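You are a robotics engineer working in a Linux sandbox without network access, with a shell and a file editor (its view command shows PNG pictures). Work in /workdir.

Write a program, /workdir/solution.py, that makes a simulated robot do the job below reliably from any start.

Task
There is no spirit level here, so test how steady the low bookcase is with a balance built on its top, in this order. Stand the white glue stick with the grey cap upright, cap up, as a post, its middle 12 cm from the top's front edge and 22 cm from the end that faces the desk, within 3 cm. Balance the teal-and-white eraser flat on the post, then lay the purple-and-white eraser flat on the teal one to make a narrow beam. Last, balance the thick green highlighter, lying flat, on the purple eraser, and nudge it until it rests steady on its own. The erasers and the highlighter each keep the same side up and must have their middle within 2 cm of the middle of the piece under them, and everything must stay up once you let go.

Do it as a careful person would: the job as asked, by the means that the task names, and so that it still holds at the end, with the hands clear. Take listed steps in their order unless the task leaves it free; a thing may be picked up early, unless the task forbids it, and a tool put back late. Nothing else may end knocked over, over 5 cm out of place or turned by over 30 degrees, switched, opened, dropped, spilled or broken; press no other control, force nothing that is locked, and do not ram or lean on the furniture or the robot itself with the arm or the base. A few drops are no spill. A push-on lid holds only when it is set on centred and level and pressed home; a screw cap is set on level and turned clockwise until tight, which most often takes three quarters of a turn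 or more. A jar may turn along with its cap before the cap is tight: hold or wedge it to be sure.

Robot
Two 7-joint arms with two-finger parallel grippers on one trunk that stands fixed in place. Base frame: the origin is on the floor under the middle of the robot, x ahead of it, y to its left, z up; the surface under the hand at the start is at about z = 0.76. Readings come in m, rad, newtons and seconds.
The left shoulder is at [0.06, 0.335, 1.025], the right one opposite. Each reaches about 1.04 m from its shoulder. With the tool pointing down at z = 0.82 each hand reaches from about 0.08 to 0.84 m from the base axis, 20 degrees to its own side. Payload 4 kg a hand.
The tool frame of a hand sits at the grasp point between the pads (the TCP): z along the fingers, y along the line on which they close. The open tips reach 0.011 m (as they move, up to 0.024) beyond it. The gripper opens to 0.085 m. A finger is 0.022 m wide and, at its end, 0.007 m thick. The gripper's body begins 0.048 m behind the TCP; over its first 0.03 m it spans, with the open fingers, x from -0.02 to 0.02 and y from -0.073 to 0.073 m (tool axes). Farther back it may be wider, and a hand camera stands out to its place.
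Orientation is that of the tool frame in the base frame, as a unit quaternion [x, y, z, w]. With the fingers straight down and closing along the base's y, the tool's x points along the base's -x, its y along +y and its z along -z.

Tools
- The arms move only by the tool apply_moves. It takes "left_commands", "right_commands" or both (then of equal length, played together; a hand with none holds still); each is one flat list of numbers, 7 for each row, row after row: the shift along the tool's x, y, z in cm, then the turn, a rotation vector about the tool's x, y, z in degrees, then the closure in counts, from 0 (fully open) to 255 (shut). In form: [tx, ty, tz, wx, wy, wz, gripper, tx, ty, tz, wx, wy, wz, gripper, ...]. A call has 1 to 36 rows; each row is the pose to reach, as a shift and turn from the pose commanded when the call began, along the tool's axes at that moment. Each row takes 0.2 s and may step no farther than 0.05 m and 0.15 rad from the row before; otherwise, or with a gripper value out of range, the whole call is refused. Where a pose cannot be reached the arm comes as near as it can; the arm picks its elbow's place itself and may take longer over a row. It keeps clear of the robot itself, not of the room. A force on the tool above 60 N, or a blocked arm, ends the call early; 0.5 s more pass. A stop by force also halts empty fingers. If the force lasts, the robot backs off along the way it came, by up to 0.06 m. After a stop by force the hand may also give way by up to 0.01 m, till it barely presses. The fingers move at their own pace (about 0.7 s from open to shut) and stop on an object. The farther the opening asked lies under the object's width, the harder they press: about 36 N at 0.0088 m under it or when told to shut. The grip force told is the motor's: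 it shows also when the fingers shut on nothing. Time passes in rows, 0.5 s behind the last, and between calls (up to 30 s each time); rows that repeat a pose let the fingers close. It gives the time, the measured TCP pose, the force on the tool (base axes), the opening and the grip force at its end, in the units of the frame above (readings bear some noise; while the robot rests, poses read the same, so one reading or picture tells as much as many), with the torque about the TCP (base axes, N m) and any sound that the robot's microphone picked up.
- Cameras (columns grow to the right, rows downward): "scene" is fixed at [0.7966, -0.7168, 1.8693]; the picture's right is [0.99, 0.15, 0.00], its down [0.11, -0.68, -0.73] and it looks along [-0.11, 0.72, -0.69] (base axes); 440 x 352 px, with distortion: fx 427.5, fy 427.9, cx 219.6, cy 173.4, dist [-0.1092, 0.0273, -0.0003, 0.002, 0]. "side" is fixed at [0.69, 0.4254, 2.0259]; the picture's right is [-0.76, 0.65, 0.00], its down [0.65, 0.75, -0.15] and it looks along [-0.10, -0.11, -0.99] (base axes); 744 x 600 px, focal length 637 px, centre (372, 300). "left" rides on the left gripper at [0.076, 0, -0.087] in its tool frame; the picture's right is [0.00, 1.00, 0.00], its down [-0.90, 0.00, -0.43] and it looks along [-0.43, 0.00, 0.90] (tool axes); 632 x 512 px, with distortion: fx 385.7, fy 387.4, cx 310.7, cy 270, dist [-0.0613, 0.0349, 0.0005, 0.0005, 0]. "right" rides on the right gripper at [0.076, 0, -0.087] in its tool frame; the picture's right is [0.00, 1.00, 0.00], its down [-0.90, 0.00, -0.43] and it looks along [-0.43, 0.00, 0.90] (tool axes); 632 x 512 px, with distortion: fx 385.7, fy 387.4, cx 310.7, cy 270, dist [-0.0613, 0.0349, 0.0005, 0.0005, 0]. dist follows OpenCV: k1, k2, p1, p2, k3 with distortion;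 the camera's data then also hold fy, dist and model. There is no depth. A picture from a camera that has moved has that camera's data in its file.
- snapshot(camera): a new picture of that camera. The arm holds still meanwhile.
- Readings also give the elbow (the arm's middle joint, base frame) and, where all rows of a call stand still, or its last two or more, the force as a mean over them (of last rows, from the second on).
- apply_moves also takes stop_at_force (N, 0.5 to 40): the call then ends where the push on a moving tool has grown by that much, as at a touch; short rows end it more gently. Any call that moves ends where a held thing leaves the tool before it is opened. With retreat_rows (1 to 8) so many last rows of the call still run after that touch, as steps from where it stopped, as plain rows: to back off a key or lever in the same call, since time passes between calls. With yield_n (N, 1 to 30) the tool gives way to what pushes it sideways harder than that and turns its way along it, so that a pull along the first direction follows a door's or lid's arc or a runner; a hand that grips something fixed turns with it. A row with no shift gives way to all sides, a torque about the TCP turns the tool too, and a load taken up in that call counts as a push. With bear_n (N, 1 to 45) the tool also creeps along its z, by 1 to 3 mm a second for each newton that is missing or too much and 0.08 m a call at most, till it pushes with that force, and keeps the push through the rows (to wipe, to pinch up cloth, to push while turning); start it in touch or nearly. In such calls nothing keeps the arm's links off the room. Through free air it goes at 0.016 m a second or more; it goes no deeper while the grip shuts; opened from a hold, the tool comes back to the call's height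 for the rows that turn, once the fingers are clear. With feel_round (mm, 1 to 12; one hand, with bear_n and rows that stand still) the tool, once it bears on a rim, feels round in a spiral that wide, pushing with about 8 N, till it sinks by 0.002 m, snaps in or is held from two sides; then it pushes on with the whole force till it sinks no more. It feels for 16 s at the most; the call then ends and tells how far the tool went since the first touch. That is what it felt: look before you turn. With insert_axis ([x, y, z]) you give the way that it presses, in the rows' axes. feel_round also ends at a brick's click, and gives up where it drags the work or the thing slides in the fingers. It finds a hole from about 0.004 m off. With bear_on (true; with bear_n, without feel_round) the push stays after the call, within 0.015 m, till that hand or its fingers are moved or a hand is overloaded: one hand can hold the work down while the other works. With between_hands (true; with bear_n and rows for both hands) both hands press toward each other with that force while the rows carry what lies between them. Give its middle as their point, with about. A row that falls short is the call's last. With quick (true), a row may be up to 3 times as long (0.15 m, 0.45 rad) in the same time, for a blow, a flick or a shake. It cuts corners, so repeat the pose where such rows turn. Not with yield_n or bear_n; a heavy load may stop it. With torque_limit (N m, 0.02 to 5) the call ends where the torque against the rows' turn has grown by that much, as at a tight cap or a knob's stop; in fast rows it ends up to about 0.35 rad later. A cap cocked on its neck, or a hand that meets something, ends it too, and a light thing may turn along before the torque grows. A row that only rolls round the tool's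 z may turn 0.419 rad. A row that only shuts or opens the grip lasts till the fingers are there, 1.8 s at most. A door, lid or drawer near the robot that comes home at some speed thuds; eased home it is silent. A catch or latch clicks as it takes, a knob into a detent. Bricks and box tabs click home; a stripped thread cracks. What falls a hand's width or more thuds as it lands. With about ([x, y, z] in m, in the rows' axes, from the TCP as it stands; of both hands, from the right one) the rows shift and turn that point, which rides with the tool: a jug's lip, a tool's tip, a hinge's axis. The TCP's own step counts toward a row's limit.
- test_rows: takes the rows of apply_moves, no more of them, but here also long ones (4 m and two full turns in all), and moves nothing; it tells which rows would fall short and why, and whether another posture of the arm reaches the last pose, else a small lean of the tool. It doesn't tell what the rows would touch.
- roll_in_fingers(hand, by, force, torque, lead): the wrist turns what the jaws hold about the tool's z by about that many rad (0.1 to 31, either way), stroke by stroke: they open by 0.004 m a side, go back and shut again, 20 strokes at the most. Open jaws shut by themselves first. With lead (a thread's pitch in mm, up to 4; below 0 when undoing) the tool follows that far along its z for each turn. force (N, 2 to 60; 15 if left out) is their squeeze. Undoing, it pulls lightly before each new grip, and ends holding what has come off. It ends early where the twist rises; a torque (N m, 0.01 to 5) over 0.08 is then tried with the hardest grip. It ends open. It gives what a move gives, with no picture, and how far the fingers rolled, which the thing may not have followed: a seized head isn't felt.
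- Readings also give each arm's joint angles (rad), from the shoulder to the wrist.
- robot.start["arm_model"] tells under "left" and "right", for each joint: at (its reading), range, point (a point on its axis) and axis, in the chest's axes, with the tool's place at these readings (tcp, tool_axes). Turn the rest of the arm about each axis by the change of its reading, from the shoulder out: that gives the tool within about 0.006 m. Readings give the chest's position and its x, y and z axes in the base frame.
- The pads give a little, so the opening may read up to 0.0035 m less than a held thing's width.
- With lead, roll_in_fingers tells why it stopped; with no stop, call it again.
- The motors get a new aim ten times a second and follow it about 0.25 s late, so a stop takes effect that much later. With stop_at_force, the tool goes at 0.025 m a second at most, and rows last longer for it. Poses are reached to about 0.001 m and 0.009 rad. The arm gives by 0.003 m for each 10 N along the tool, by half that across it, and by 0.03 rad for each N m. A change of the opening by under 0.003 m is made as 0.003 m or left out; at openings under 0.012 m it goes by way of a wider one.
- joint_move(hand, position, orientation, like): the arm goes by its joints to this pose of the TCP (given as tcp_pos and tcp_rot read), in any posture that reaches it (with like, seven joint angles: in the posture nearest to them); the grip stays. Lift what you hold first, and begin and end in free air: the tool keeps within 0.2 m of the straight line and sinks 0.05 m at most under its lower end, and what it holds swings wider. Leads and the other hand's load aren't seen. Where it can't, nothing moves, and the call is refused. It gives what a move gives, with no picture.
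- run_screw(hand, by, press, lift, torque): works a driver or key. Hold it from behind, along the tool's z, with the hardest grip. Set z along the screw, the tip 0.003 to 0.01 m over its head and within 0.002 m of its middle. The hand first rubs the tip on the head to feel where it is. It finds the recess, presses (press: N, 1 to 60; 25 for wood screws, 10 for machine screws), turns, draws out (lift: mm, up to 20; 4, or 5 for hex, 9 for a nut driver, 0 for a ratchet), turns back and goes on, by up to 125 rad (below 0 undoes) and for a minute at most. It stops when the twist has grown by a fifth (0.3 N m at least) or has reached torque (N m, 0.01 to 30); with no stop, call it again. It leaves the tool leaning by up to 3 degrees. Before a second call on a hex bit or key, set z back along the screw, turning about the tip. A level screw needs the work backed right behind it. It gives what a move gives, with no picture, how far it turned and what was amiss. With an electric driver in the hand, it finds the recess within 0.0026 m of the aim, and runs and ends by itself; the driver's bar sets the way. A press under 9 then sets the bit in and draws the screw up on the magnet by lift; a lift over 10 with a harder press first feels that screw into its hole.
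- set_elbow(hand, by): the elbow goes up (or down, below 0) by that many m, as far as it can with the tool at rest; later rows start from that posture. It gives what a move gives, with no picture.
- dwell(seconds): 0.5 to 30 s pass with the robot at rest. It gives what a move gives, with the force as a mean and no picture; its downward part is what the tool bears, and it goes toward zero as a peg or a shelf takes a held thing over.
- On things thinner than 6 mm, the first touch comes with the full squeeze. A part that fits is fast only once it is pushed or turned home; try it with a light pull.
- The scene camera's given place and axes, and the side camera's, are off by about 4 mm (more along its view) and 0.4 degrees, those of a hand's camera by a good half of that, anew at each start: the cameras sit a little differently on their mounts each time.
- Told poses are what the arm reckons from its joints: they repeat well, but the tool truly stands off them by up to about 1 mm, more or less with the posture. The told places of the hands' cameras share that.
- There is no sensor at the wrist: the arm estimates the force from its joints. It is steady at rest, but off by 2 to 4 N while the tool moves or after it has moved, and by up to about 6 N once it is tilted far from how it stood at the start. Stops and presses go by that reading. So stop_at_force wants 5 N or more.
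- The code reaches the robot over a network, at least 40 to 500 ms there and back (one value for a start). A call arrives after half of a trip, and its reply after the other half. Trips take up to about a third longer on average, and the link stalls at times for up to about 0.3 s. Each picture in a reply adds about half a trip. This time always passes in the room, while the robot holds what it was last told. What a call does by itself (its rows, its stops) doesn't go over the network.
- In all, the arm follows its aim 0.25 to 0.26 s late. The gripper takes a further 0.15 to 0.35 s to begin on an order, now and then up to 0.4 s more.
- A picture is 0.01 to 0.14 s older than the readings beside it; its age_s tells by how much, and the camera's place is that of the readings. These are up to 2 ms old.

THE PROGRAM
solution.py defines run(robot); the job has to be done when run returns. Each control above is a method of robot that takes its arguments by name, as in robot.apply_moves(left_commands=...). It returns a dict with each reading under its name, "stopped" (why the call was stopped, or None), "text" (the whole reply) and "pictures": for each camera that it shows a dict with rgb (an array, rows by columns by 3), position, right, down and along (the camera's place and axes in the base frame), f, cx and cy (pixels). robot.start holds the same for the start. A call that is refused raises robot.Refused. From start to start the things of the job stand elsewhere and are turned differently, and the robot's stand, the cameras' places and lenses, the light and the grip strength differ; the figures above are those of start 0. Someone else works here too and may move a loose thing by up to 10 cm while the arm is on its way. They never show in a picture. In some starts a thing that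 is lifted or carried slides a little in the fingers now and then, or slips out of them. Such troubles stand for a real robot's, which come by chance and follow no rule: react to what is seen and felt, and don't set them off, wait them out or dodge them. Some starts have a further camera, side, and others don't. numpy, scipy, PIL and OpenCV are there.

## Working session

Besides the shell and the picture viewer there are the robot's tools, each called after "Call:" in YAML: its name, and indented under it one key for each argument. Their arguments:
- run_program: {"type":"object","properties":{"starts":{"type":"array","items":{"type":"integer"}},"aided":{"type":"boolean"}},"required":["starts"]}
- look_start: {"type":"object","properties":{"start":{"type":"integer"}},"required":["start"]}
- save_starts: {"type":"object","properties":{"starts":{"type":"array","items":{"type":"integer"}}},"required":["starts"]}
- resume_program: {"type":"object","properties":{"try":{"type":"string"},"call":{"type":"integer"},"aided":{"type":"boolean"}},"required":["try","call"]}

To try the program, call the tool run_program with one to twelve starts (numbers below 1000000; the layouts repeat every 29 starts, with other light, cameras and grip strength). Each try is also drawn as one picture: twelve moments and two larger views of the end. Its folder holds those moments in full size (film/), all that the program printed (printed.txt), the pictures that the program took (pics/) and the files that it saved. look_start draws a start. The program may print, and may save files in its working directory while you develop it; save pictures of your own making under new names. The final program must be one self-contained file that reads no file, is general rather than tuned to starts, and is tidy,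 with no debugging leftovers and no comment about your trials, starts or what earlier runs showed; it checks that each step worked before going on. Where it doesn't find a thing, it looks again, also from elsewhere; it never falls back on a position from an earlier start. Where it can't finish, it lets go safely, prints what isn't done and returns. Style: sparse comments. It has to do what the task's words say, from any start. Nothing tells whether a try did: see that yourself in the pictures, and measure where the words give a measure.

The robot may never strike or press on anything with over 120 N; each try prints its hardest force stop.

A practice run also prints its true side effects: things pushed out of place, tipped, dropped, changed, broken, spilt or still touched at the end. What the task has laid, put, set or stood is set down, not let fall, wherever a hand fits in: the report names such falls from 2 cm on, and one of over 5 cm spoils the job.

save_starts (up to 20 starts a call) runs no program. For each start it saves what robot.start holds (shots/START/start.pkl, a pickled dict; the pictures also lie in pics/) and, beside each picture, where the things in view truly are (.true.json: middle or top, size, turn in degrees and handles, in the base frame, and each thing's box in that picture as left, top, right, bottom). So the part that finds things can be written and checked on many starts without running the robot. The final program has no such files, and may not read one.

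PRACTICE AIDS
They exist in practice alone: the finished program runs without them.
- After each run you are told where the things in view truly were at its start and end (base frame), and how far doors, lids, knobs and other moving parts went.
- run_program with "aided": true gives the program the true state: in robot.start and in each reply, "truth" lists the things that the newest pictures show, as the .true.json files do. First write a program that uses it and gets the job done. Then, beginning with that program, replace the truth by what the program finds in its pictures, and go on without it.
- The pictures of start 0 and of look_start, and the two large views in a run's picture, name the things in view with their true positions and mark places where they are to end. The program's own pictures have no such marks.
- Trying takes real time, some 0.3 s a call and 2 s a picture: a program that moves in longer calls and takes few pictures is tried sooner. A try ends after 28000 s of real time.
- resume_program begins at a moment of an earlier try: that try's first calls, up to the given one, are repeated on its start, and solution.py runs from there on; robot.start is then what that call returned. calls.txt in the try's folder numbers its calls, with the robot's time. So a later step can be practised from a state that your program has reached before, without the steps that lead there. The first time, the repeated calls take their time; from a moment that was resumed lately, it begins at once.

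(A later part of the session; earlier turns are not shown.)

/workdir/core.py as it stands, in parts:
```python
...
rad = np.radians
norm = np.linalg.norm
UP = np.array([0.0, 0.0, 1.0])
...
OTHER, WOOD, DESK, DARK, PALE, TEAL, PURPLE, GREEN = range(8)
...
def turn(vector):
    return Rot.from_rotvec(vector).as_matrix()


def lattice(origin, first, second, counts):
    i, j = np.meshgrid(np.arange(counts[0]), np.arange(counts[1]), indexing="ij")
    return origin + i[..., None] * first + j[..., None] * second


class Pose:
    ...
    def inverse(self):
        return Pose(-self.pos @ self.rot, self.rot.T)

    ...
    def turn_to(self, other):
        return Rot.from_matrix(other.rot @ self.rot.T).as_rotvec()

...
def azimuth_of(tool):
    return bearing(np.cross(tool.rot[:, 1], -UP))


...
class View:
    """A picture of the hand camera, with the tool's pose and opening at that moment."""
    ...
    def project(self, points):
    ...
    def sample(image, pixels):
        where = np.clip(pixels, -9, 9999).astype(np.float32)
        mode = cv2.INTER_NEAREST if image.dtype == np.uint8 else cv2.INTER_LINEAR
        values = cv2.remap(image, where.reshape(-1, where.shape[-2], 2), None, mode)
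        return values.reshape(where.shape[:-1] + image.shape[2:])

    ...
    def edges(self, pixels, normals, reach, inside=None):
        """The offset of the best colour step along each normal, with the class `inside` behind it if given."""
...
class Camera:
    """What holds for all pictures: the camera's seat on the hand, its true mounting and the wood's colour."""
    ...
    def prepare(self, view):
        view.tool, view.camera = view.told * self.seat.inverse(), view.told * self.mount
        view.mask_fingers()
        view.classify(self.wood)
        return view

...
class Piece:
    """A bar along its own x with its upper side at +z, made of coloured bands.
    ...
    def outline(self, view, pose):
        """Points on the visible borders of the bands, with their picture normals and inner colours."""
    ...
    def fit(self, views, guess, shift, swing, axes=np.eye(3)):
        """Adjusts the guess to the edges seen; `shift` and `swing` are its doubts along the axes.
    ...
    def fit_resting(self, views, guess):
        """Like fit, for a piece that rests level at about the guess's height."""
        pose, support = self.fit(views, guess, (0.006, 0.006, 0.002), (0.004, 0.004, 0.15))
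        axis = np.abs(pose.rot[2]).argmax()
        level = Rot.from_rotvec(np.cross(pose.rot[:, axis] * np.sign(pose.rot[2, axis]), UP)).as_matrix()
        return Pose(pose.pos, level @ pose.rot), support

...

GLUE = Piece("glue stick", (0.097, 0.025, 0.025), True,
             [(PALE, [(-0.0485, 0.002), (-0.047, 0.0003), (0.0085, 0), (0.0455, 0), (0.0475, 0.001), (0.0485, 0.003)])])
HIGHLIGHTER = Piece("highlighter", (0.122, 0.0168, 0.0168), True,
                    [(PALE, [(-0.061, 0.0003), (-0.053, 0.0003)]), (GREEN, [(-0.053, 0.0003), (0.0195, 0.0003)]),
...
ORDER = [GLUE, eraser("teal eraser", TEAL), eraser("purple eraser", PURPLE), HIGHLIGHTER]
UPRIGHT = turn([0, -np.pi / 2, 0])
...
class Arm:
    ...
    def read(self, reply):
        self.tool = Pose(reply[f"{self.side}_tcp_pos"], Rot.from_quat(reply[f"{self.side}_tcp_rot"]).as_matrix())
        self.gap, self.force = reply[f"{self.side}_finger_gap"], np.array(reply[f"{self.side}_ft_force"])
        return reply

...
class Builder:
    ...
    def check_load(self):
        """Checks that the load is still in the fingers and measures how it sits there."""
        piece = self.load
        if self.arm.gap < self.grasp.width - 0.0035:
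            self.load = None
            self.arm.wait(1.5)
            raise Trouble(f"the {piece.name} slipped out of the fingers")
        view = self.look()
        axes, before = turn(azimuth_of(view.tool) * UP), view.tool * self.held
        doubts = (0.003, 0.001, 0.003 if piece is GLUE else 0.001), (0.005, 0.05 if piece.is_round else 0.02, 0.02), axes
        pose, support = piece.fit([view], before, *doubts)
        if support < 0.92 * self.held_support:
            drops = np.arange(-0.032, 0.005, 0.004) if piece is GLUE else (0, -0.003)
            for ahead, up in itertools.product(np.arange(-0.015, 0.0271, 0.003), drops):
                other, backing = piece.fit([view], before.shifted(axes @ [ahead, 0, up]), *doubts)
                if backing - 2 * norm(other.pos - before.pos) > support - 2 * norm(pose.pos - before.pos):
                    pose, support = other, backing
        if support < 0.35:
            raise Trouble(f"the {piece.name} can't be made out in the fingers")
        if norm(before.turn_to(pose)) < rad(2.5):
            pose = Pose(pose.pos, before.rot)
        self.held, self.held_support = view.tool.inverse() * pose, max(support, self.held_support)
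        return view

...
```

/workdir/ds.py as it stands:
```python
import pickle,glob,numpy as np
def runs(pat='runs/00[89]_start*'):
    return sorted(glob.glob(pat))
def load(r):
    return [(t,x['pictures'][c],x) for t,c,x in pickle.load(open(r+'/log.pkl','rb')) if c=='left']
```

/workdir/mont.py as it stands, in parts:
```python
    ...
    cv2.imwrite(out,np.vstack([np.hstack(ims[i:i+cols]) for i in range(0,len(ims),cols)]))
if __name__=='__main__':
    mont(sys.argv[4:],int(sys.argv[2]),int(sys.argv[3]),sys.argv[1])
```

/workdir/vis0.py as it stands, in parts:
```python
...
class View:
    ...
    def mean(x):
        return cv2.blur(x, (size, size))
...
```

```bash
cd /workdir && cat shots/0/pics/000_scene.true.json | head -c 1500; echo; cat > t13.py <<'EOF'
import ds
from core import *
L=ds.load('runs/009_start19')[:4]; V=[View(p,Pose(x['pos'],x['rot']),x['gap']) for t,p,x in L]
cam=Camera(V); [cam.prepare(v) for v in V]
ims=[]
for v in (V[0],V[2],V[3]):
    pts=lattice(np.array([0.80,0.12,0.9]),[-0.0003,0,0],[0,-0.0003,0],(520,600))
    im=v.sample(v.rgb,v.project(pts)).astype(np.uint8)
    for x,c in ((0.683,(255,0,0)),(0.678,(0,0,255))): im[int(round((0.8-x)/0.0003)),::8]=c; im[int(round((0.8-x)/0.0003)),1::8]=c
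    for y,c in ((-0.015,(255,0,0)),(-0.02,(0,0,255))): im[::8,int(round((0.12-y)/0.0003))]=c; im[1::8,int(round((0.12-y)/0.0003))]=c
    ims.append(im)
cv2.imwrite('v/a.png',np.hstack(ims)[...,::-1])
EOF
python t13.py
```

```text
{"time_s": 0.0, "things": [{"name": "glue stick", "centre": [0.818, 0.064, 0.948], "size": [0.025, 0.024, 0.097], "yaw": -11.0, "tilt": 0, "foot_top_z": [0.9, 0.997], "box": [261, 208, 272, 237]}, {"name": "low bookcase top", "top": [0.838, 0.37, 0.9], "size": [0.77, 0.31], "yaw": -90.0}, {"name": "eraser", "centre": [0.73, 0.38, 0.906], "size": [0.062, 0.022, 0.012], "yaw": -90.0, "tilt": 0, "foot_top_z": [0.9, 0.912], "box": [242, 150, 250, 165]}, {"name": "eraser", "centre": [0.74, 0.03, 0.906], "size": [0.062, 0.022, 0.012], "yaw": 0.0, "tilt": 0, "foot_top_z": [0.9, 0.912], "box": [225, 233, 248, 244]}, {"name": "highlighter", "centre": [0.78, 0.1, 0.908], "size": [0.122, 0.017, 0.017], "yaw": 0.0, "tilt": 0, "foot_top_z": [0.9, 0.917], "box": [232, 216, 274, 226]}, {"name": "mug", "centre": [0.53, -0.2, 0.807], "size": [0.116, 0.078, 0.095], "yaw": -50.0, "tilt": 0, "foot_top_z": [0.76, 0.855], "handles": [[0.564, -0.241, 0.815]], "box": [126, 291, 159, 336]}, {"name": "code slip", "centre": [0.51, -0.325, 0.761], "corners": [[0.563, -0.296, 0.76], [0.464, -0.285, 0.76], [0.457, -0.355, 0.76], [0.556, -0.365, 0.76]], "top_z": 0.761, "own_corners": [[0.457, -0.355, 0.76], [0.556, -0.365, 0.76], [0.563, -0.296, 0.76], [0.464, -0.285, 0.76]], "lies_open": 1.0, "box": [114, 352, 132, 357]}]}
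```

View /workdir/v/a.png

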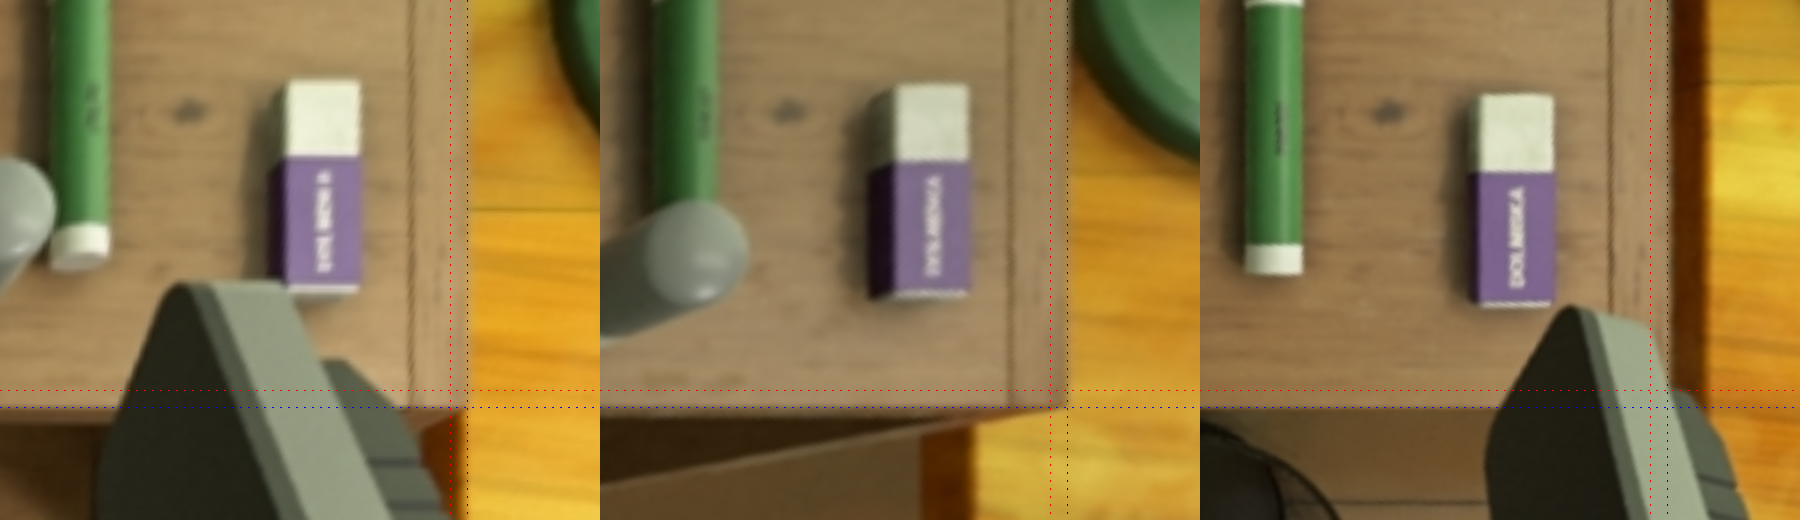

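View /workdir/start0/pics/000_scene.png

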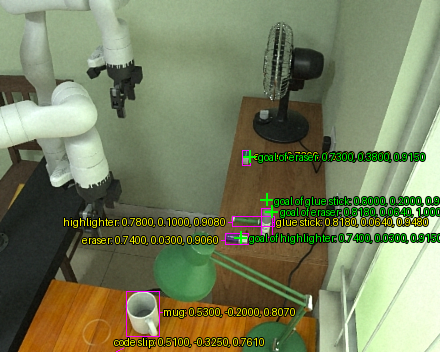

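```bash
cd /workdir && cat > mk.sh <<'EOF'
#!/bin/sh
cat core.py dbg.py > solution.py && python -c "import solution"
EOF
chmod +x mk.sh && ./mk.sh
```

```text
(no output)
```

Call:
run_program:
  starts: [5]
  aided: true

```text
start 5: the program ran to its end; ended at 271 s after 200 calls; force stops 0; side effects: none; picture: runs/010_start5/film.png
truly, at the start (base frame, m): glue stick middle [0.833, 0.371, 0.948], turned 103.0 degrees; low bookcase top top [0.838, 0.37, 0.9], turned -90.0 degrees; eraser middle [0.73, 0.38, 0.906], turned -90.0 degrees; eraser middle [0.74, 0.03, 0.906], turned 0.0 degrees; highlighter middle [0.78, 0.1, 0.908], turned 0.0 degrees; mug middle [0.53, -0.2, 0.807], turned -50.0 degrees
truly, at the end (base frame, m): glue stick middle [0.797, 0.202, 0.948], turned 73.0 degrees; low bookcase top top [0.838, 0.37, 0.9], turned -90.0 degrees; eraser middle [0.797, 0.201, 1.003], turned -145.0 degrees; eraser middle [0.797, 0.202, 1.014], turned 34.0 degrees; highlighter middle [0.798, 0.201, 1.028], turned -55.0 degrees; desk fan vanes middle [0.803, 0.58, 1.165], turned to 0.0 degrees (shut 0.0, open 180.0); desk fan plug middle [0.988, 0.34, 1.03], turned -90.0 degrees
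truly, parts that move: desk fan vanes turns from 0 (shut) to 180 (open) degrees: 0 at the start, 0 to 0 on the way, 0 at the end; desk fan speed dial turns from 0 (shut) to 120 (open) degrees: 0 at the start, 0 to 0 on the way, 0 at the end; desk lamp switch slides from 0 (shut) to 2 (open) mm: -0 at the start, -0 to -0 on the way, -0 at the end
[135 191s] HELD highlighter err [-3.2  0.1 -0.9] slide [-2.1 -0.1 -1.5] 4.9 sup 0.86
[139 194s] HELD highlighter err [-3.1 -1.1 -0.5] slide [-0.5 -0.   0.5] 0.0 sup 0.93
[140 196s] STOP stopped in row 5 (left hand): the held thing left the tool; the commanded pose is now the  [0.7642 0.1206 1.0038] [2.1 0.1 0.5]
Trying again: the highlighter slipped out of the fingers.
[146 205s] LOOSE highlighter [31.7 25.  -0.2]
[159 219s] HELD highlighter err [-1.8 -1.  -1.5] slide [-2.2  0.1 -1.6] 4.7 sup 0.95
[161 220s] HELD highlighter err [-2.7 -1.6  0.2] slide [-1.2 -0.   0.1] 0.0 sup 1.02
[163 221s] HELD highlighter err [-2.9 -0.4 -3.6] slide [-1.5  0.   2.8] 0.0 sup 1.02
[167 228s] HELD highlighter err [-2.1  2.7 -3.3] slide [-0.4 -0.1  0.4] 0.0 sup 1.02
[169 231s] HELD highlighter err [-1.1  2.7 -3.9] slide [0.1 0.  0.3] 0.0 sup 1.02
[171 232s] HELD highlighter err [-1.3  2.  -3.8] slide [-0.  -0.  -0.1] 0.0 sup 1.02
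[184 243s] HELD highlighter err [-1.4  1.7 -4.1] slide [0.  0.  0.2] 0.0 sup 1.02
The glue stick stands 12.0 cm from the front edge and 22.0 cm from the desk end.
The teal eraser lies 1 mm off the middle of the glue stick.
The purple eraser lies 1 mm off the middle of the teal eraser.
The highlighter lies 2 mm off the middle of the purple eraser.
[200 270s] END cpu 15
```

```bash
cd /workdir && cat > d2.py <<'EOF'
import pickle,sys,glob
from core import *
np.set_printoptions(precision=2,suppress=True,linewidth=200)
P=dict(zip(('glue','teal','purple','hl'),ORDER)); KEY={p.name:k for k,p in P.items()}
def load(r,only=None):
    L=pickle.load(open(r+'/log2.pkl','rb')); V=[]
    for i,l in enumerate(L):
        if only and i>3 and not only(l): continue
        l['pic']['rgb']=cv2.imdecode(l['pic']['rgb'],1)
        v=View(l['pic'],Pose(l['pos'],l['rot']),l['gap']); v.__dict__.update({k:l[k] for k in('tag','n','T','seen','load','built')}); v.i=i; V.append(v); l['pic']=None
    cam=Camera(V[:4])
    for v in V: cam.prepare(v)
    return V
def truth(v,k):
    T=v.T[k]; R=turn(UP*rad(T['yaw']))
    if k=='glue' and T['tilt']<45: R=UPRIGHT
    return Pose(T['centre'],R)
PAL=np.array([(255,0,255),(150,100,50),(255,170,0),(0,0,0),(255,255,255),(0,200,200),(130,0,255),(0,200,0)],np.uint8)
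def lab(v): return (PAL[v.label]*(0.4+0.6*v.open[...,None])).astype(np.uint8)
def save(ims,cols,f='v/a.png'):
    ims=list(ims)
    while len(ims)%cols: ims.append(np.zeros_like(ims[0]))
    cv2.imwrite(f,np.vstack([np.hstack(ims[i:i+cols]) for i in range(0,len(ims),cols)])[...,::-1])
def small(v,w=474,im=None):
    im=cv2.resize(v.rgb.astype(np.uint8) if im is None else im,(w,int(w*.81)),interpolation=cv2.INTER_AREA)
    cv2.putText(im,f'{v.n} {v.tag}',(3,14),0,0.45,(0,255,255),1); return im
def crop(v,pc,pose,S=316,z=None,label=''):
    px=np.clip(v.project(pose(pc.corners)),0,[632,512]); c=(px.min(0)+px.max(0))/2; z=z or S/(1.15*(px.max(0)-px.min(0)).max())
    M=np.array([[z,0,S/2-z*c[0]],[0,z,S/2-z*c[1]]]); im=cv2.warpAffine(v.rgb.astype(np.uint8),M,(S,S),flags=cv2.INTER_CUBIC)
    pts,n,col=pc.outline(v,pose); p=v.project(pose(pts)); off,f=v.edges(p,n,2,col)
    for a,b,o,ff in zip(p,n,off,f):
        q=M@np.r_[a,1]; cv2.circle(im,(int(round(q[0])),int(round(q[1]))),1,(255,255,0) if ff and abs(o)<1.5 else (255,0,0),-1)
    cv2.putText(im,label or f'{v.n} {v.tag}',(3,14),0,0.45,(0,255,255),1)
    return im
if __name__=='__main__':
    ns=list(map(int,sys.argv[4:])); V=load(sys.argv[1],(lambda l:l['n'] in ns) if ns else None)
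    if ns: save([small(v,int(sys.argv[3])) for v in V if v.n in ns],int(sys.argv[2]))
    else: print([(v.n,v.tag) for v in V])
EOF
cat > t14.py <<'EOF'
from d2 import *
V=load('runs/010_start5',lambda l:130<l['n']<190)
ims=[]
for v in V:
    if v.n in (133,135,139,159,171):
        g=truth(v,'hl'); pc=P['hl']; axes=turn(azimuth_of(v.tool)*UP)
        p,s=pc.fit([v],g,(0.003,0.001,0.001),(0.005,0.05,0.02),axes)
        print(v.n,v.tag,v.T['hl'],(p.pos-g.pos)*1000,np.degrees(g.turn_to(p)),s)
        ims.append(crop(v,pc,p,630))
save(ims,3)
EOF
python t14.py; grep -v LOOSE runs/010_start5/dbg.txt | cut -c1-110 | head -70
```

```text
133 check2/check_load {'name': 'highlighter', 'centre': [0.78, 0.1, 0.909], 'size': [0.122, 0.017, 0.017], 'yaw': 0.0, 'tilt': 1, 'foot_top_z': [0.9, 0.917]} [-0.33  0.65 -0.61] [ 0.   -0.12 -0.13] 0.6781609195402298
135 check2/check_load {'name': 'highlighter', 'centre': [0.78, 0.101, 0.929], 'size': [0.122, 0.017, 0.017], 'yaw': 0.0, 'tilt': 1, 'foot_top_z': [0.92, 0.937]} [-0.95  0.2  -0.28] [ 0.   -0.58 -0.18] 0.7159090909090909
139 check2/check_load {'name': 'highlighter', 'centre': [0.771, 0.124, 0.933], 'size': [0.122, 0.017, 0.017], 'yaw': 35.0, 'tilt': 6, 'foot_top_z': [0.918, 0.947]} [-2.96 -1.02 -0.71] [ 0.4  -0.58 -0.39] 0.9111111111111111
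159 check2/check_load {'name': 'highlighter', 'centre': [0.766, 0.12, 0.93], 'size': [0.122, 0.017, 0.017], 'yaw': 36.0, 'tilt': 1, 'foot_top_z': [0.921, 0.938]} [-2.06 -1.25 -0.66] [ 2.52 -3.46  0.28] 0.926829268292683
171 check2/check_load {'name': 'highlighter', 'centre': [0.798, 0.2, 1.038], 'size': [0.122, 0.017, 0.017], 'yaw': -55.0, 'tilt': 6, 'foot_top_z': [1.023, 1.053]} [-1.77  2.74 -0.83] [1.31 0.92 0.32] 0.9113924050632911
[19 41s] HELD glue stick err [-0.4  0.6 -0.6] slide [-0.5 -0.   0.4] 0.0 sup 0.94
[21 42s] HELD glue stick err [-0.9 -0.1  0.2] slide [-0.1  0.   0.1] 0.0 sup 0.94
[23 50s] HELD glue stick err [-0.  -0.1 -0.2] slide [-0.1  0.   0.2] 0.0 sup 0.94
[25 51s] HELD glue stick err [-0.   0.7 -0.1] slide [-0.  0. -0.] 0.0 sup 0.94
[27 52s] HELD glue stick err [-0.8  0.8 -0.9] slide [-0.2  0.   0.2] 0.0 sup 0.94
[36 60s] TOUCH True 5.7 [0.6 0.  6.2]
[37 60s] HELD glue stick err [ 0.   0.6 -1.1] slide [-0.1 -0.   0.1] 0.0 sup 0.94
[39 64s] WATCH glue stick [0. 0. 0.]
[46 73s] TOWER 1 0 2 [-0.1  0.3  0.4] 0.97
[55 84s] HELD teal eraser err [-0.1  0.2  0.7] slide [-0.3  0.1  0.5] 0.0 sup 0.97
[57 85s] HELD teal eraser err [-0.8  0.3  0.1] slide [-0.4  0.1  0.5] 0.0 sup 1.0
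[59 90s] HELD teal eraser err [-0.1  0.5  0.2] slide [-0.   0.   0.1] 0.0 sup 1.0
[61 93s] HELD teal eraser err [-0.7 -0.1  0.1] slide [ 0.  -0.1 -0.1] 0.0 sup 1.0
[61 93s] TOWER 1 0 1 [0.  0.9 0.5] 0.85
[63 94s] HELD teal eraser err [-0.8  0.  -0.2] slide [-0.  0.  0.] 0.0 sup 1.0
[65 96s] HELD teal eraser err [-0.7 -0.4  0.4] slide [-0.1  0.   0.1] 0.0 sup 1.0
[67 97s] HELD teal eraser err [-0.3 -0.3  0.3] slide [-0.  0.  0.] 0.0 sup 1.0
[75 104s] TOUCH True 4.8 [-0.6 -0.2  5.4]
[76 104s] HELD teal eraser err [-0.5 -0.3 -0.4] slide [-0.1 -0.   0.1] 0.0 sup 1.0
[78 108s] WATCH teal eraser [0. 0. 0.]
[85 118s] TOWER 2 0 2 [-0.1  0.9  0.4] 0.99
[85 118s] TOWER 2 1 2 [-0.1  0.8 -0.5] 0.77
[94 130s] HELD purple eraser err [ 0.2  0.1 -0.9] slide [-0.5  0.1  0.5] 0.0 sup 1.05
[96 135s] HELD purple eraser err [ 0.5 -0.1 -1.6] slide [-0.2  0.2  0.2] 0.0 sup 1.05
[98 147s] HELD purple eraser err [-0.1  0.4 -1.8] slide [-0.  -0.3  0. ] 0.0 sup 1.05
[100 148s] HELD purple eraser err [-0.1 -0.5 -1.4] slide [-0.  0.  0.] 0.0 sup 1.05
[100 148s] TOWER 2 1 1 [-0.3  0.1 -1.9] 0.67
[102 152s] HELD purple eraser err [-0.5  1.1 -0.4] slide [-0.1 -0.3 -0. ] 0.0 sup 1.05
[104 154s] HELD purple eraser err [-0.3  1.4 -1.2] slide [ 0.  -0.1 -0. ] 0.0 sup 1.05
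[106 157s] HELD purple eraser err [-0.2  1.  -1.5] slide [-0.   0.1  0. ] 0.0 sup 1.05
[115 165s] TOUCH True 5.7 [1.6 1.1 3.7]
[116 165s] HELD purple eraser err [-0.1  1.  -0.6] slide [-0.  0.  0.] 0.0 sup 1.05
[118 169s] WATCH purple eraser [0. 0. 0.]
[124 178s] TOWER 3 0 2 [-0.1  0.6  0.5] 0.96
[124 178s] TOWER 3 1 2 [ 0.2  0.5 -0.2] 0.87
[124 178s] TOWER 3 2 2 [0.3 0.5 0.4] 0.88
[133 189s] HELD highlighter err [-0.2  0.7 -1. ] slide [-1.3  0.1 -0.4] 0.0 sup 0.68
[135 191s] HELD highlighter err [-3.2  0.1 -0.9] slide [-2.1 -0.1 -1.5] 4.9 sup 0.86
[137 192s] HELD highlighter err [-2.5 -0.  -1.3] slide [-0.2 -0.   0.2] 0.0 sup 0.9
[139 194s] HELD highlighter err [-3.1 -1.1 -0.5] slide [-0.5 -0.   0.5] 0.0 sup 0.93
[140 196s] STOP stopped in row 5 (left hand): the held thing left the tool; the commanded pose is now the  [0.
[146 205s] TOWER 3 0 2 [-0.2  0.7  0.8] 0.97
[146 205s] TOWER 3 1 2 [ 0.5  0.6 -0.4] 0.85
[146 205s] TOWER 3 2 2 [0.3 0.9 0.6] 0.91
[157 217s] HELD highlighter err [-0.7  0.2 -0.8] slide [-0.8 -0.  -0.7] 0.0 sup 0.7
[159 219s] HELD highlighter err [-1.8 -1.  -1.5] slide [-2.2  0.1 -1.6] 4.7 sup 0.95
[161 220s] HELD highlighter err [-2.7 -1.6  0.2] slide [-1.2 -0.   0.1] 0.0 sup 1.02
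[163 221s] HELD highlighter err [-2.9 -0.4 -3.6] slide [-1.5  0.   2.8] 0.0 sup 1.02
[165 224s] HELD highlighter err [-2.1 -0.9 -2.4] slide [ 0.2 -0.  -0.1] 0.0 sup 1.02
[165 224s] TOWER 3 2 1 [ 0.5  1.2 -0.2] 0.85
[167 228s] HELD highlighter err [-2.1  2.7 -3.3] slide [-0.4 -0.1  0.4] 0.0 sup 1.02
[169 231s] HELD highlighter err [-1.1  2.7 -3.9] slide [0.1 0.  0.3] 0.0 sup 1.02
[171 232s] HELD highlighter err [-1.3  2.  -3.8] slide [-0.  -0.  -0.1] 0.0 sup 1.02
[183 243s] TOUCH True 8.9 [0.1 0.2 5.5]
[184 243s] HELD highlighter err [-1.4  1.7 -4.1] slide [0.  0.  0.2] 0.0 sup 1.02
[188 250s] WATCH highlighter [ 0.0663  0.0466 -0.0003]
[194 259s] TOWER 4 0 2 [0.1 1.  0.4] 1.0
[194 259s] TOWER 4 1 2 [-0.   1.1  0.1] 0.54
[194 259s] TOWER 4 2 2 [0.2 1.  0. ] 0.95
[194 259s] TOWER 4 3 2 [-0.4  0.2 -0.3] 0.83
[199 268s] TOWER 4 0 2 [0.3 0.9 0.3] 0.97
[199 268s] TOWER 4 1 2 [0.1 0.9 0.3] 0.88
[199 268s] TOWER 4 2 2 [0.1 0.9 0.4] 0.93
[199 268s] TOWER 4 3 2 [-0.3  0.3 -0.1] 0.82
[200 270s] END cpu 15
```

View /workdir/v/a.png

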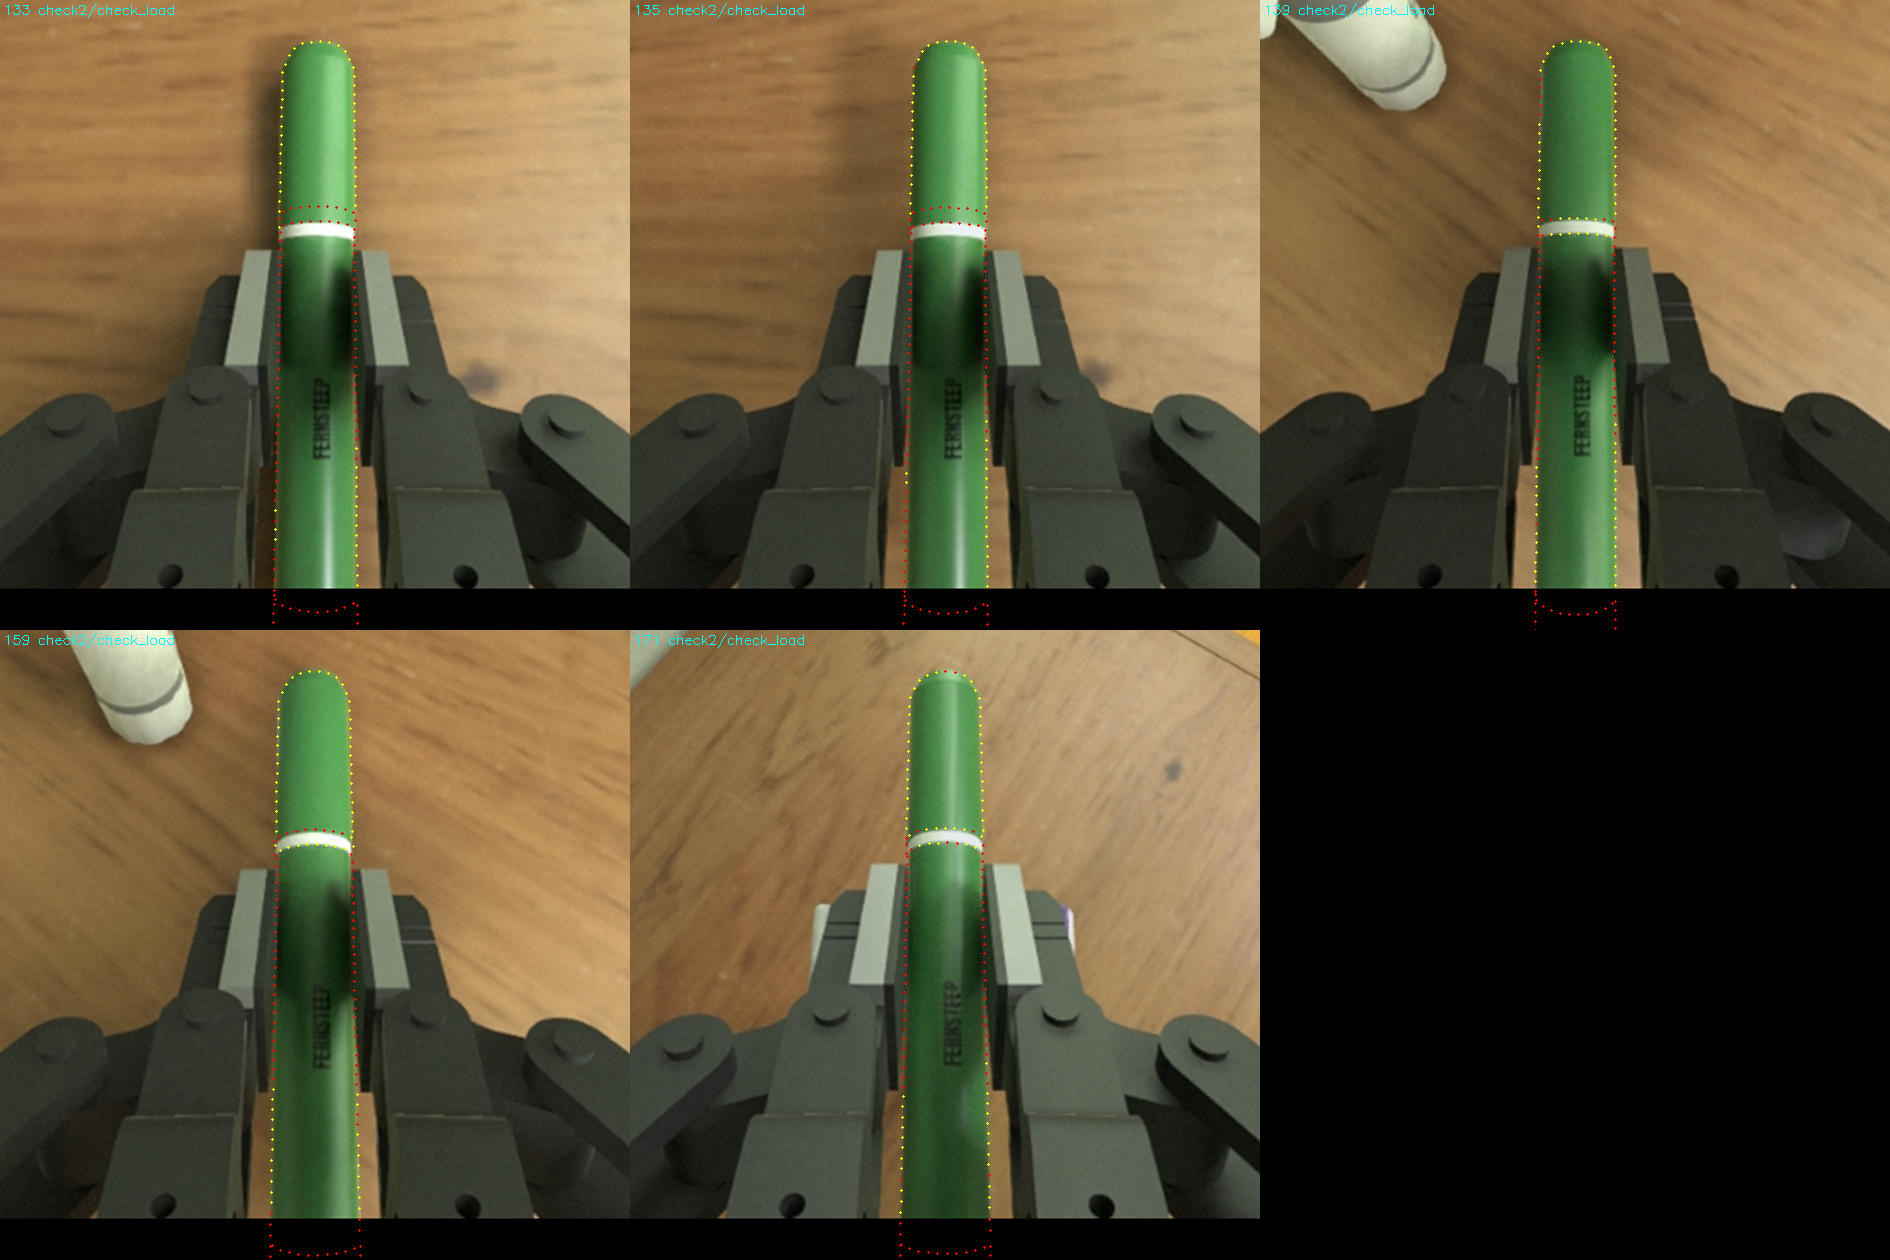

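```bash
cd /workdir && cat > t15.py <<'EOF'
import ds
from core import *
np.set_printoptions(precision=2,suppress=True,linewidth=200)
W=[];B=[];ims=[]
xs=np.r_[-58,-55,np.arange(-50,56,5),57,59]/1000
for r in ds.runs():
    L=ds.load(r); V=[View(p,Pose(x['pos'],x['rot']),x['gap']) for t,p,x in L]
    cam=Camera(V[:4])
    i=[i for i,l in enumerate(L) if l[0]=='pre hl'][-1]; v=cam.prepare(V[i]); T=L[i][2]['T']['hl']
    g=Pose([*T['centre'][:2],0.9084],turn(UP*rad(T['yaw'])))
    g,_=ORDER[3].fit([v],g,(0.0001,0.003,0.0001),(1e-4,1e-4,0.05))
    w=[]
    for s in (1,-1):
        p=v.project(g(np.c_[xs,s*0.008+0*xs,0*xs])); q=v.project(g(np.c_[xs,s*0.009+0*xs,0*xs])); k=norm(q-p,axis=1); n=(q-p)/k[:,None]
        o,f=v.edges(p,n,4); w.append(8+o/k)
    W.append(w[0]+w[1])
    b=[]
    for x,z in ((-0.061,0.007),(-0.053,0.008),(0.016,0.008),(0.0195,0.008),(0.061,0.0)):
        p=v.project(g([[x,0,z]])); q=v.project(g([[x+0.001,0,z]])); k=norm(q-p,axis=1); n=(q-p)/k[:,None]
        o,f=v.edges(p,n,3 if 0<x<0.03 else 6); b.append(1000*x+(o/k)[0])
    B.append(b)
    if len(ims)<3: ims.append(v.sample(v.rgb,v.project(g(lattice(np.array([-0.07,-0.015,0.004]),[0,0.0001,0],[0.0001,0,0],(300,1400))))).astype(np.uint8))
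print(xs*1000); print(np.median(W,0)); print(np.array(B)); print(np.median(B,0), g.inverse()(v.camera.pos))
cv2.imwrite('v/a.png',np.vstack(ims)[...,::-1])
EOF
python t15.py
```

```text
[-58. -55. -50. -45. -40. -35. -30. -25. -20. -15. -10.  -5.   0.   5.  10.  15.  20.  25.  30.  35.  40.  45.  50.  55.  57.  59.]
[16.28 16.33 16.21 16.14 16.23 16.25 16.25 16.28 16.26 16.3  16.3  16.28 16.26 16.28 16.25 16.29 17.27 17.33 17.28 17.23 17.32 17.36 17.36 16.42 16.52 15.26]
[[-61.14 -52.42  16.94  19.75  61.  ]
 [-60.58 -52.    17.24  19.98  61.28]
 [-61.73 -53.17  16.12  18.85  63.65]
 [-61.13 -52.63  16.16  18.97  63.65]
 [-61.77 -53.1   16.41  19.28  64.4 ]
 [-62.31 -53.64  15.43  18.02  62.63]
 [-61.53 -52.98  16.28  18.93  63.54]
 [-61.46 -52.89  16.4   19.11  63.76]
 [-62.29 -52.89  16.17  18.8   63.41]
 [-61.95 -53.38  15.25  17.92  62.19]
 [-61.46 -52.96  15.92  18.59  63.12]
 [-61.74 -52.99  16.23  18.63  63.49]
 [-61.3  -52.7   16.19  18.9   63.25]
 [-61.64 -53.02  16.17  18.84  63.39]
 [-62.06 -53.49  15.82  18.36  63.08]]
[-61.64 -52.98  16.17  18.85  63.39] [-0.01 -0.    0.19]
```

View /workdir/v/a.png

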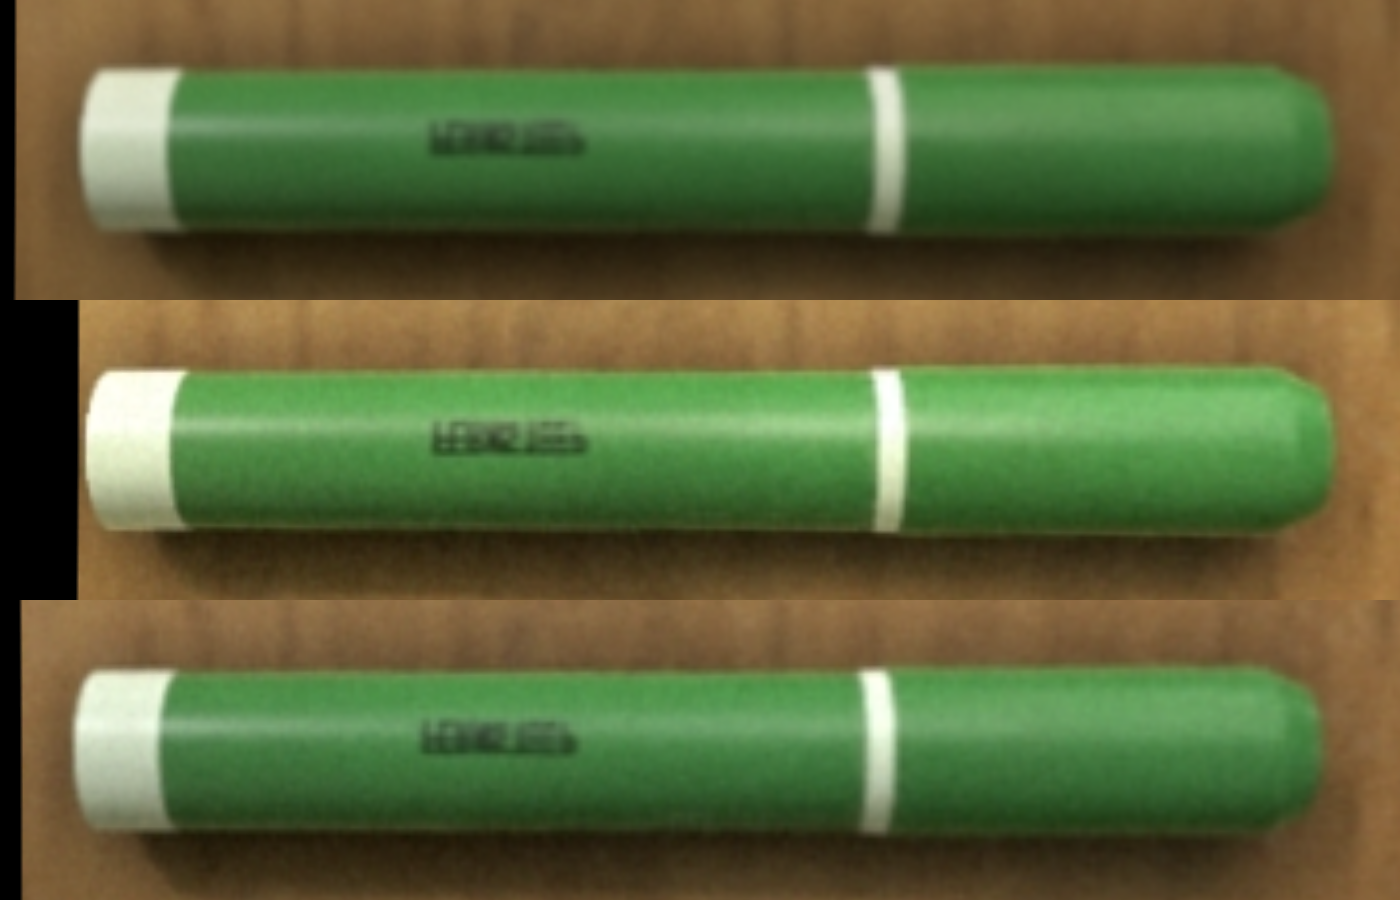

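```bash
cd /workdir && python - <<'EOF'
s=open('core.py').read()
a=s.index('HIGHLIGHTER = Piece('); b=s.index('ORDER = ')
s=s[:a]+'''HIGHLIGHTER = Piece("highlighter", (0.122, 0.0172, 0.0172), True,
                    [(PALE, [(-0.0612, 0.0012), (-0.0604, 0.0005), (-0.053, 0.0005)]),
                     (GREEN, [(-0.053, 0.0005), (0.0162, 0.0005)]), (PALE, [(0.0162, 0.0003), (0.0188, 0.0003)]),
                     (GREEN, [(0.0188, 0), (0.057, 0), (0.0612, 0.0028)])])
'''+s[b:]
s=s.replace('''        if norm(before.turn_to(pose)) < rad(2.5):
            pose = Pose(pose.pos, before.rot)
        self.held, self.held_support = view.tool.inverse() * pose, max(support, self.held_support)
''','''        pose = Pose(pose.pos if norm(pose.pos - before.pos) > 0.0015 else before.pos,
                    pose.rot if norm(before.turn_to(pose)) > rad(2.5) else before.rot)
        self.held, self.held_support = view.tool.inverse() * pose, min(max(support, self.held_support), 0.95)
''')
open('core.py','w').write(s)
EOF
cat > t16.py <<'EOF'
import ds
from core import *
np.set_printoptions(precision=2,suppress=True,linewidth=200)
P=dict(zip(('glue','teal','purple','hl'),ORDER)); E={}
for r in ds.runs():
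    L=ds.load(r); V=[View(p,Pose(x['pos'],x['rot']),x['gap']) for t,p,x in L]
    cam=Camera(V[:4])
    for (t,p,x),v in zip(L,V):
        w=t.split()
        if w[0] in ('pre','at','grip','lifted','carried','near','released'):
            k=w[1]; T=x['T'][k]; cam.prepare(v); g=Pose(T['centre'],UPRIGHT if k=='glue' else turn(UP*rad(T['yaw']))); pc=P[k]
            if T['tilt']>2: continue
            axes=turn(azimuth_of(v.tool)*UP)
            if w[0] in('pre','at','released'): q,s=pc.fit_resting([v],g)
            else: q,s=pc.fit([v],g,(0.003,0.001,0.003 if k=='glue' else 0.001),(0.005,0.05 if pc.is_round else 0.02,0.02),axes)
            E.setdefault((k,w[0] if w[0] in('pre','at','released') else 'held'),[]).append(np.r_[(q.pos-g.pos)@axes*1000,np.degrees(g.turn_to(q)@axes)[1:],s])
for k,e in E.items(): print(k,len(e),np.mean(e,0),np.std(e,0),'min sup',np.min(e,0)[-1].round(2),'max pitch',np.abs(e).max(0)[3].round(1))
EOF
python t16.py
```

```text
('glue', 'pre') 15 [-0.47 -0.43  1.16  0.   -0.12  0.98] [0.63 0.74 0.39 0.   0.48 0.03] min sup 0.92 max pitch 0.0
('glue', 'at') 15 [-0.43 -0.29  1.08  0.   -0.08  0.95] [0.38 0.67 0.56 0.   0.7  0.04] min sup 0.87 max pitch 0.0
('glue', 'held') 60 [-0.29 -0.23 -0.23  0.26 -0.    0.9 ] [0.52 0.63 0.47 0.3  0.01 0.04] min sup 0.78 max pitch 1.2
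('glue', 'released') 15 [-0.31 -0.09  0.98  0.    0.28  0.86] [0.59 0.61 0.43 0.   0.77 0.04] min sup 0.8 max pitch 0.0
('teal', 'pre') 20 [-0.11 -0.4  -0.12 -0.    0.03  0.96] [0.48 0.61 0.54 0.   0.19 0.09] min sup 0.56 max pitch 0.0
('teal', 'at') 18 [-0.09 -0.46 -0.53 -0.    0.01  0.96] [0.4  0.63 0.65 0.   0.21 0.06] min sup 0.76 max pitch 0.0
('teal', 'held') 63 [-0.22 -0.35  0.12 -0.01  0.    0.96] [0.52 0.71 0.39 0.08 0.2  0.03] min sup 0.73 max pitch 0.6
('teal', 'released') 15 [-0.32 -0.11 -0.44 -0.   -0.1   0.96] [0.44 0.68 0.59 0.   0.2  0.02] min sup 0.92 max pitch 0.0
('purple', 'pre') 17 [-0.13 -0.47 -0.23  0.    0.11  0.98] [0.5  0.79 0.4  0.   0.22 0.02] min sup 0.9 max pitch 0.0
('purple', 'at') 16 [-0.06 -0.34 -0.64  0.    0.08  0.99] [0.37 0.65 0.56 0.   0.19 0.01] min sup 0.98 max pitch 0.0
('purple', 'held') 62 [ 0.13 -0.16 -0.44  0.24  0.03  0.99] [0.52 0.58 0.52 0.15 0.19 0.03] min sup 0.92 max pitch 0.6
('purple', 'released') 15 [ 0.07 -0.29 -0.03  0.   -0.15  0.97] [0.46 0.46 0.71 0.   0.23 0.03] min sup 0.86 max pitch 0.0
('hl', 'pre') 15 [-0.03 -0.3   0.79 -0.    0.01  0.94] [0.48 0.76 0.6  0.   0.08 0.03] min sup 0.89 max pitch 0.0
('hl', 'at') 15 [ 0.55 -0.49 -2.61 -0.   -0.03  0.81] [0.51 0.73 0.66 0.   0.11 0.05] min sup 0.7 max pitch 0.0
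('hl', 'held') 60 [ 0.07 -0.2  -0.71 -0.72 -0.09  0.91] [0.49 0.69 0.23 0.5  0.22 0.09] min sup 0.72 max pitch 1.8
('hl', 'released') 15 [ 0.56 -0.23 -2.28 -0.   -0.06  0.88] [0.39 0.78 0.34 0.   0.16 0.03] min sup 0.85 max pitch 0.0
```

```bash
cd /workdir && sed -i 's/(0.122, 0.0172, 0.0172)/(0.122, 0.017, 0.017)/; s/(0.097, 0.025, 0.025)/(0.097, 0.0252, 0.0252)/' core.py && python t16.py | grep -E "glue|hl" && ./mk.sh
```

```text
('glue', 'pre') 15 [-0.25 -0.43  0.59  0.    0.36  0.98] [0.63 0.74 0.41 0.   0.55 0.03] min sup 0.92 max pitch 0.0
('glue', 'at') 15 [-0.25 -0.29  0.44  0.    0.06  0.95] [0.38 0.68 0.58 0.   0.59 0.03] min sup 0.9 max pitch 0.0
('glue', 'held') 60 [-0.22 -0.22 -0.48  0.17 -0.    0.9 ] [0.52 0.63 0.45 0.3  0.01 0.04] min sup 0.81 max pitch 1.3
('glue', 'released') 15 [-0.19 -0.09  0.5   0.    0.15  0.85] [0.58 0.62 0.43 0.   1.04 0.04] min sup 0.8 max pitch 0.0
('hl', 'pre') 15 [-0.03 -0.32  1.06 -0.    0.01  0.94] [0.48 0.76 0.6  0.   0.08 0.03] min sup 0.89 max pitch 0.0
('hl', 'at') 15 [ 0.39 -0.51 -1.58 -0.   -0.02  0.82] [0.49 0.72 0.62 0.   0.1  0.04] min sup 0.74 max pitch 0.0
('hl', 'held') 60 [ 0.07 -0.22 -0.59 -0.82 -0.08  0.94] [0.49 0.71 0.24 0.48 0.19 0.06] min sup 0.8 max pitch 1.7
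('hl', 'released') 15 [ 0.4  -0.23 -1.31 -0.   -0.05  0.91] [0.39 0.77 0.41 0.   0.15 0.03] min sup 0.87 max pitch 0.0
```

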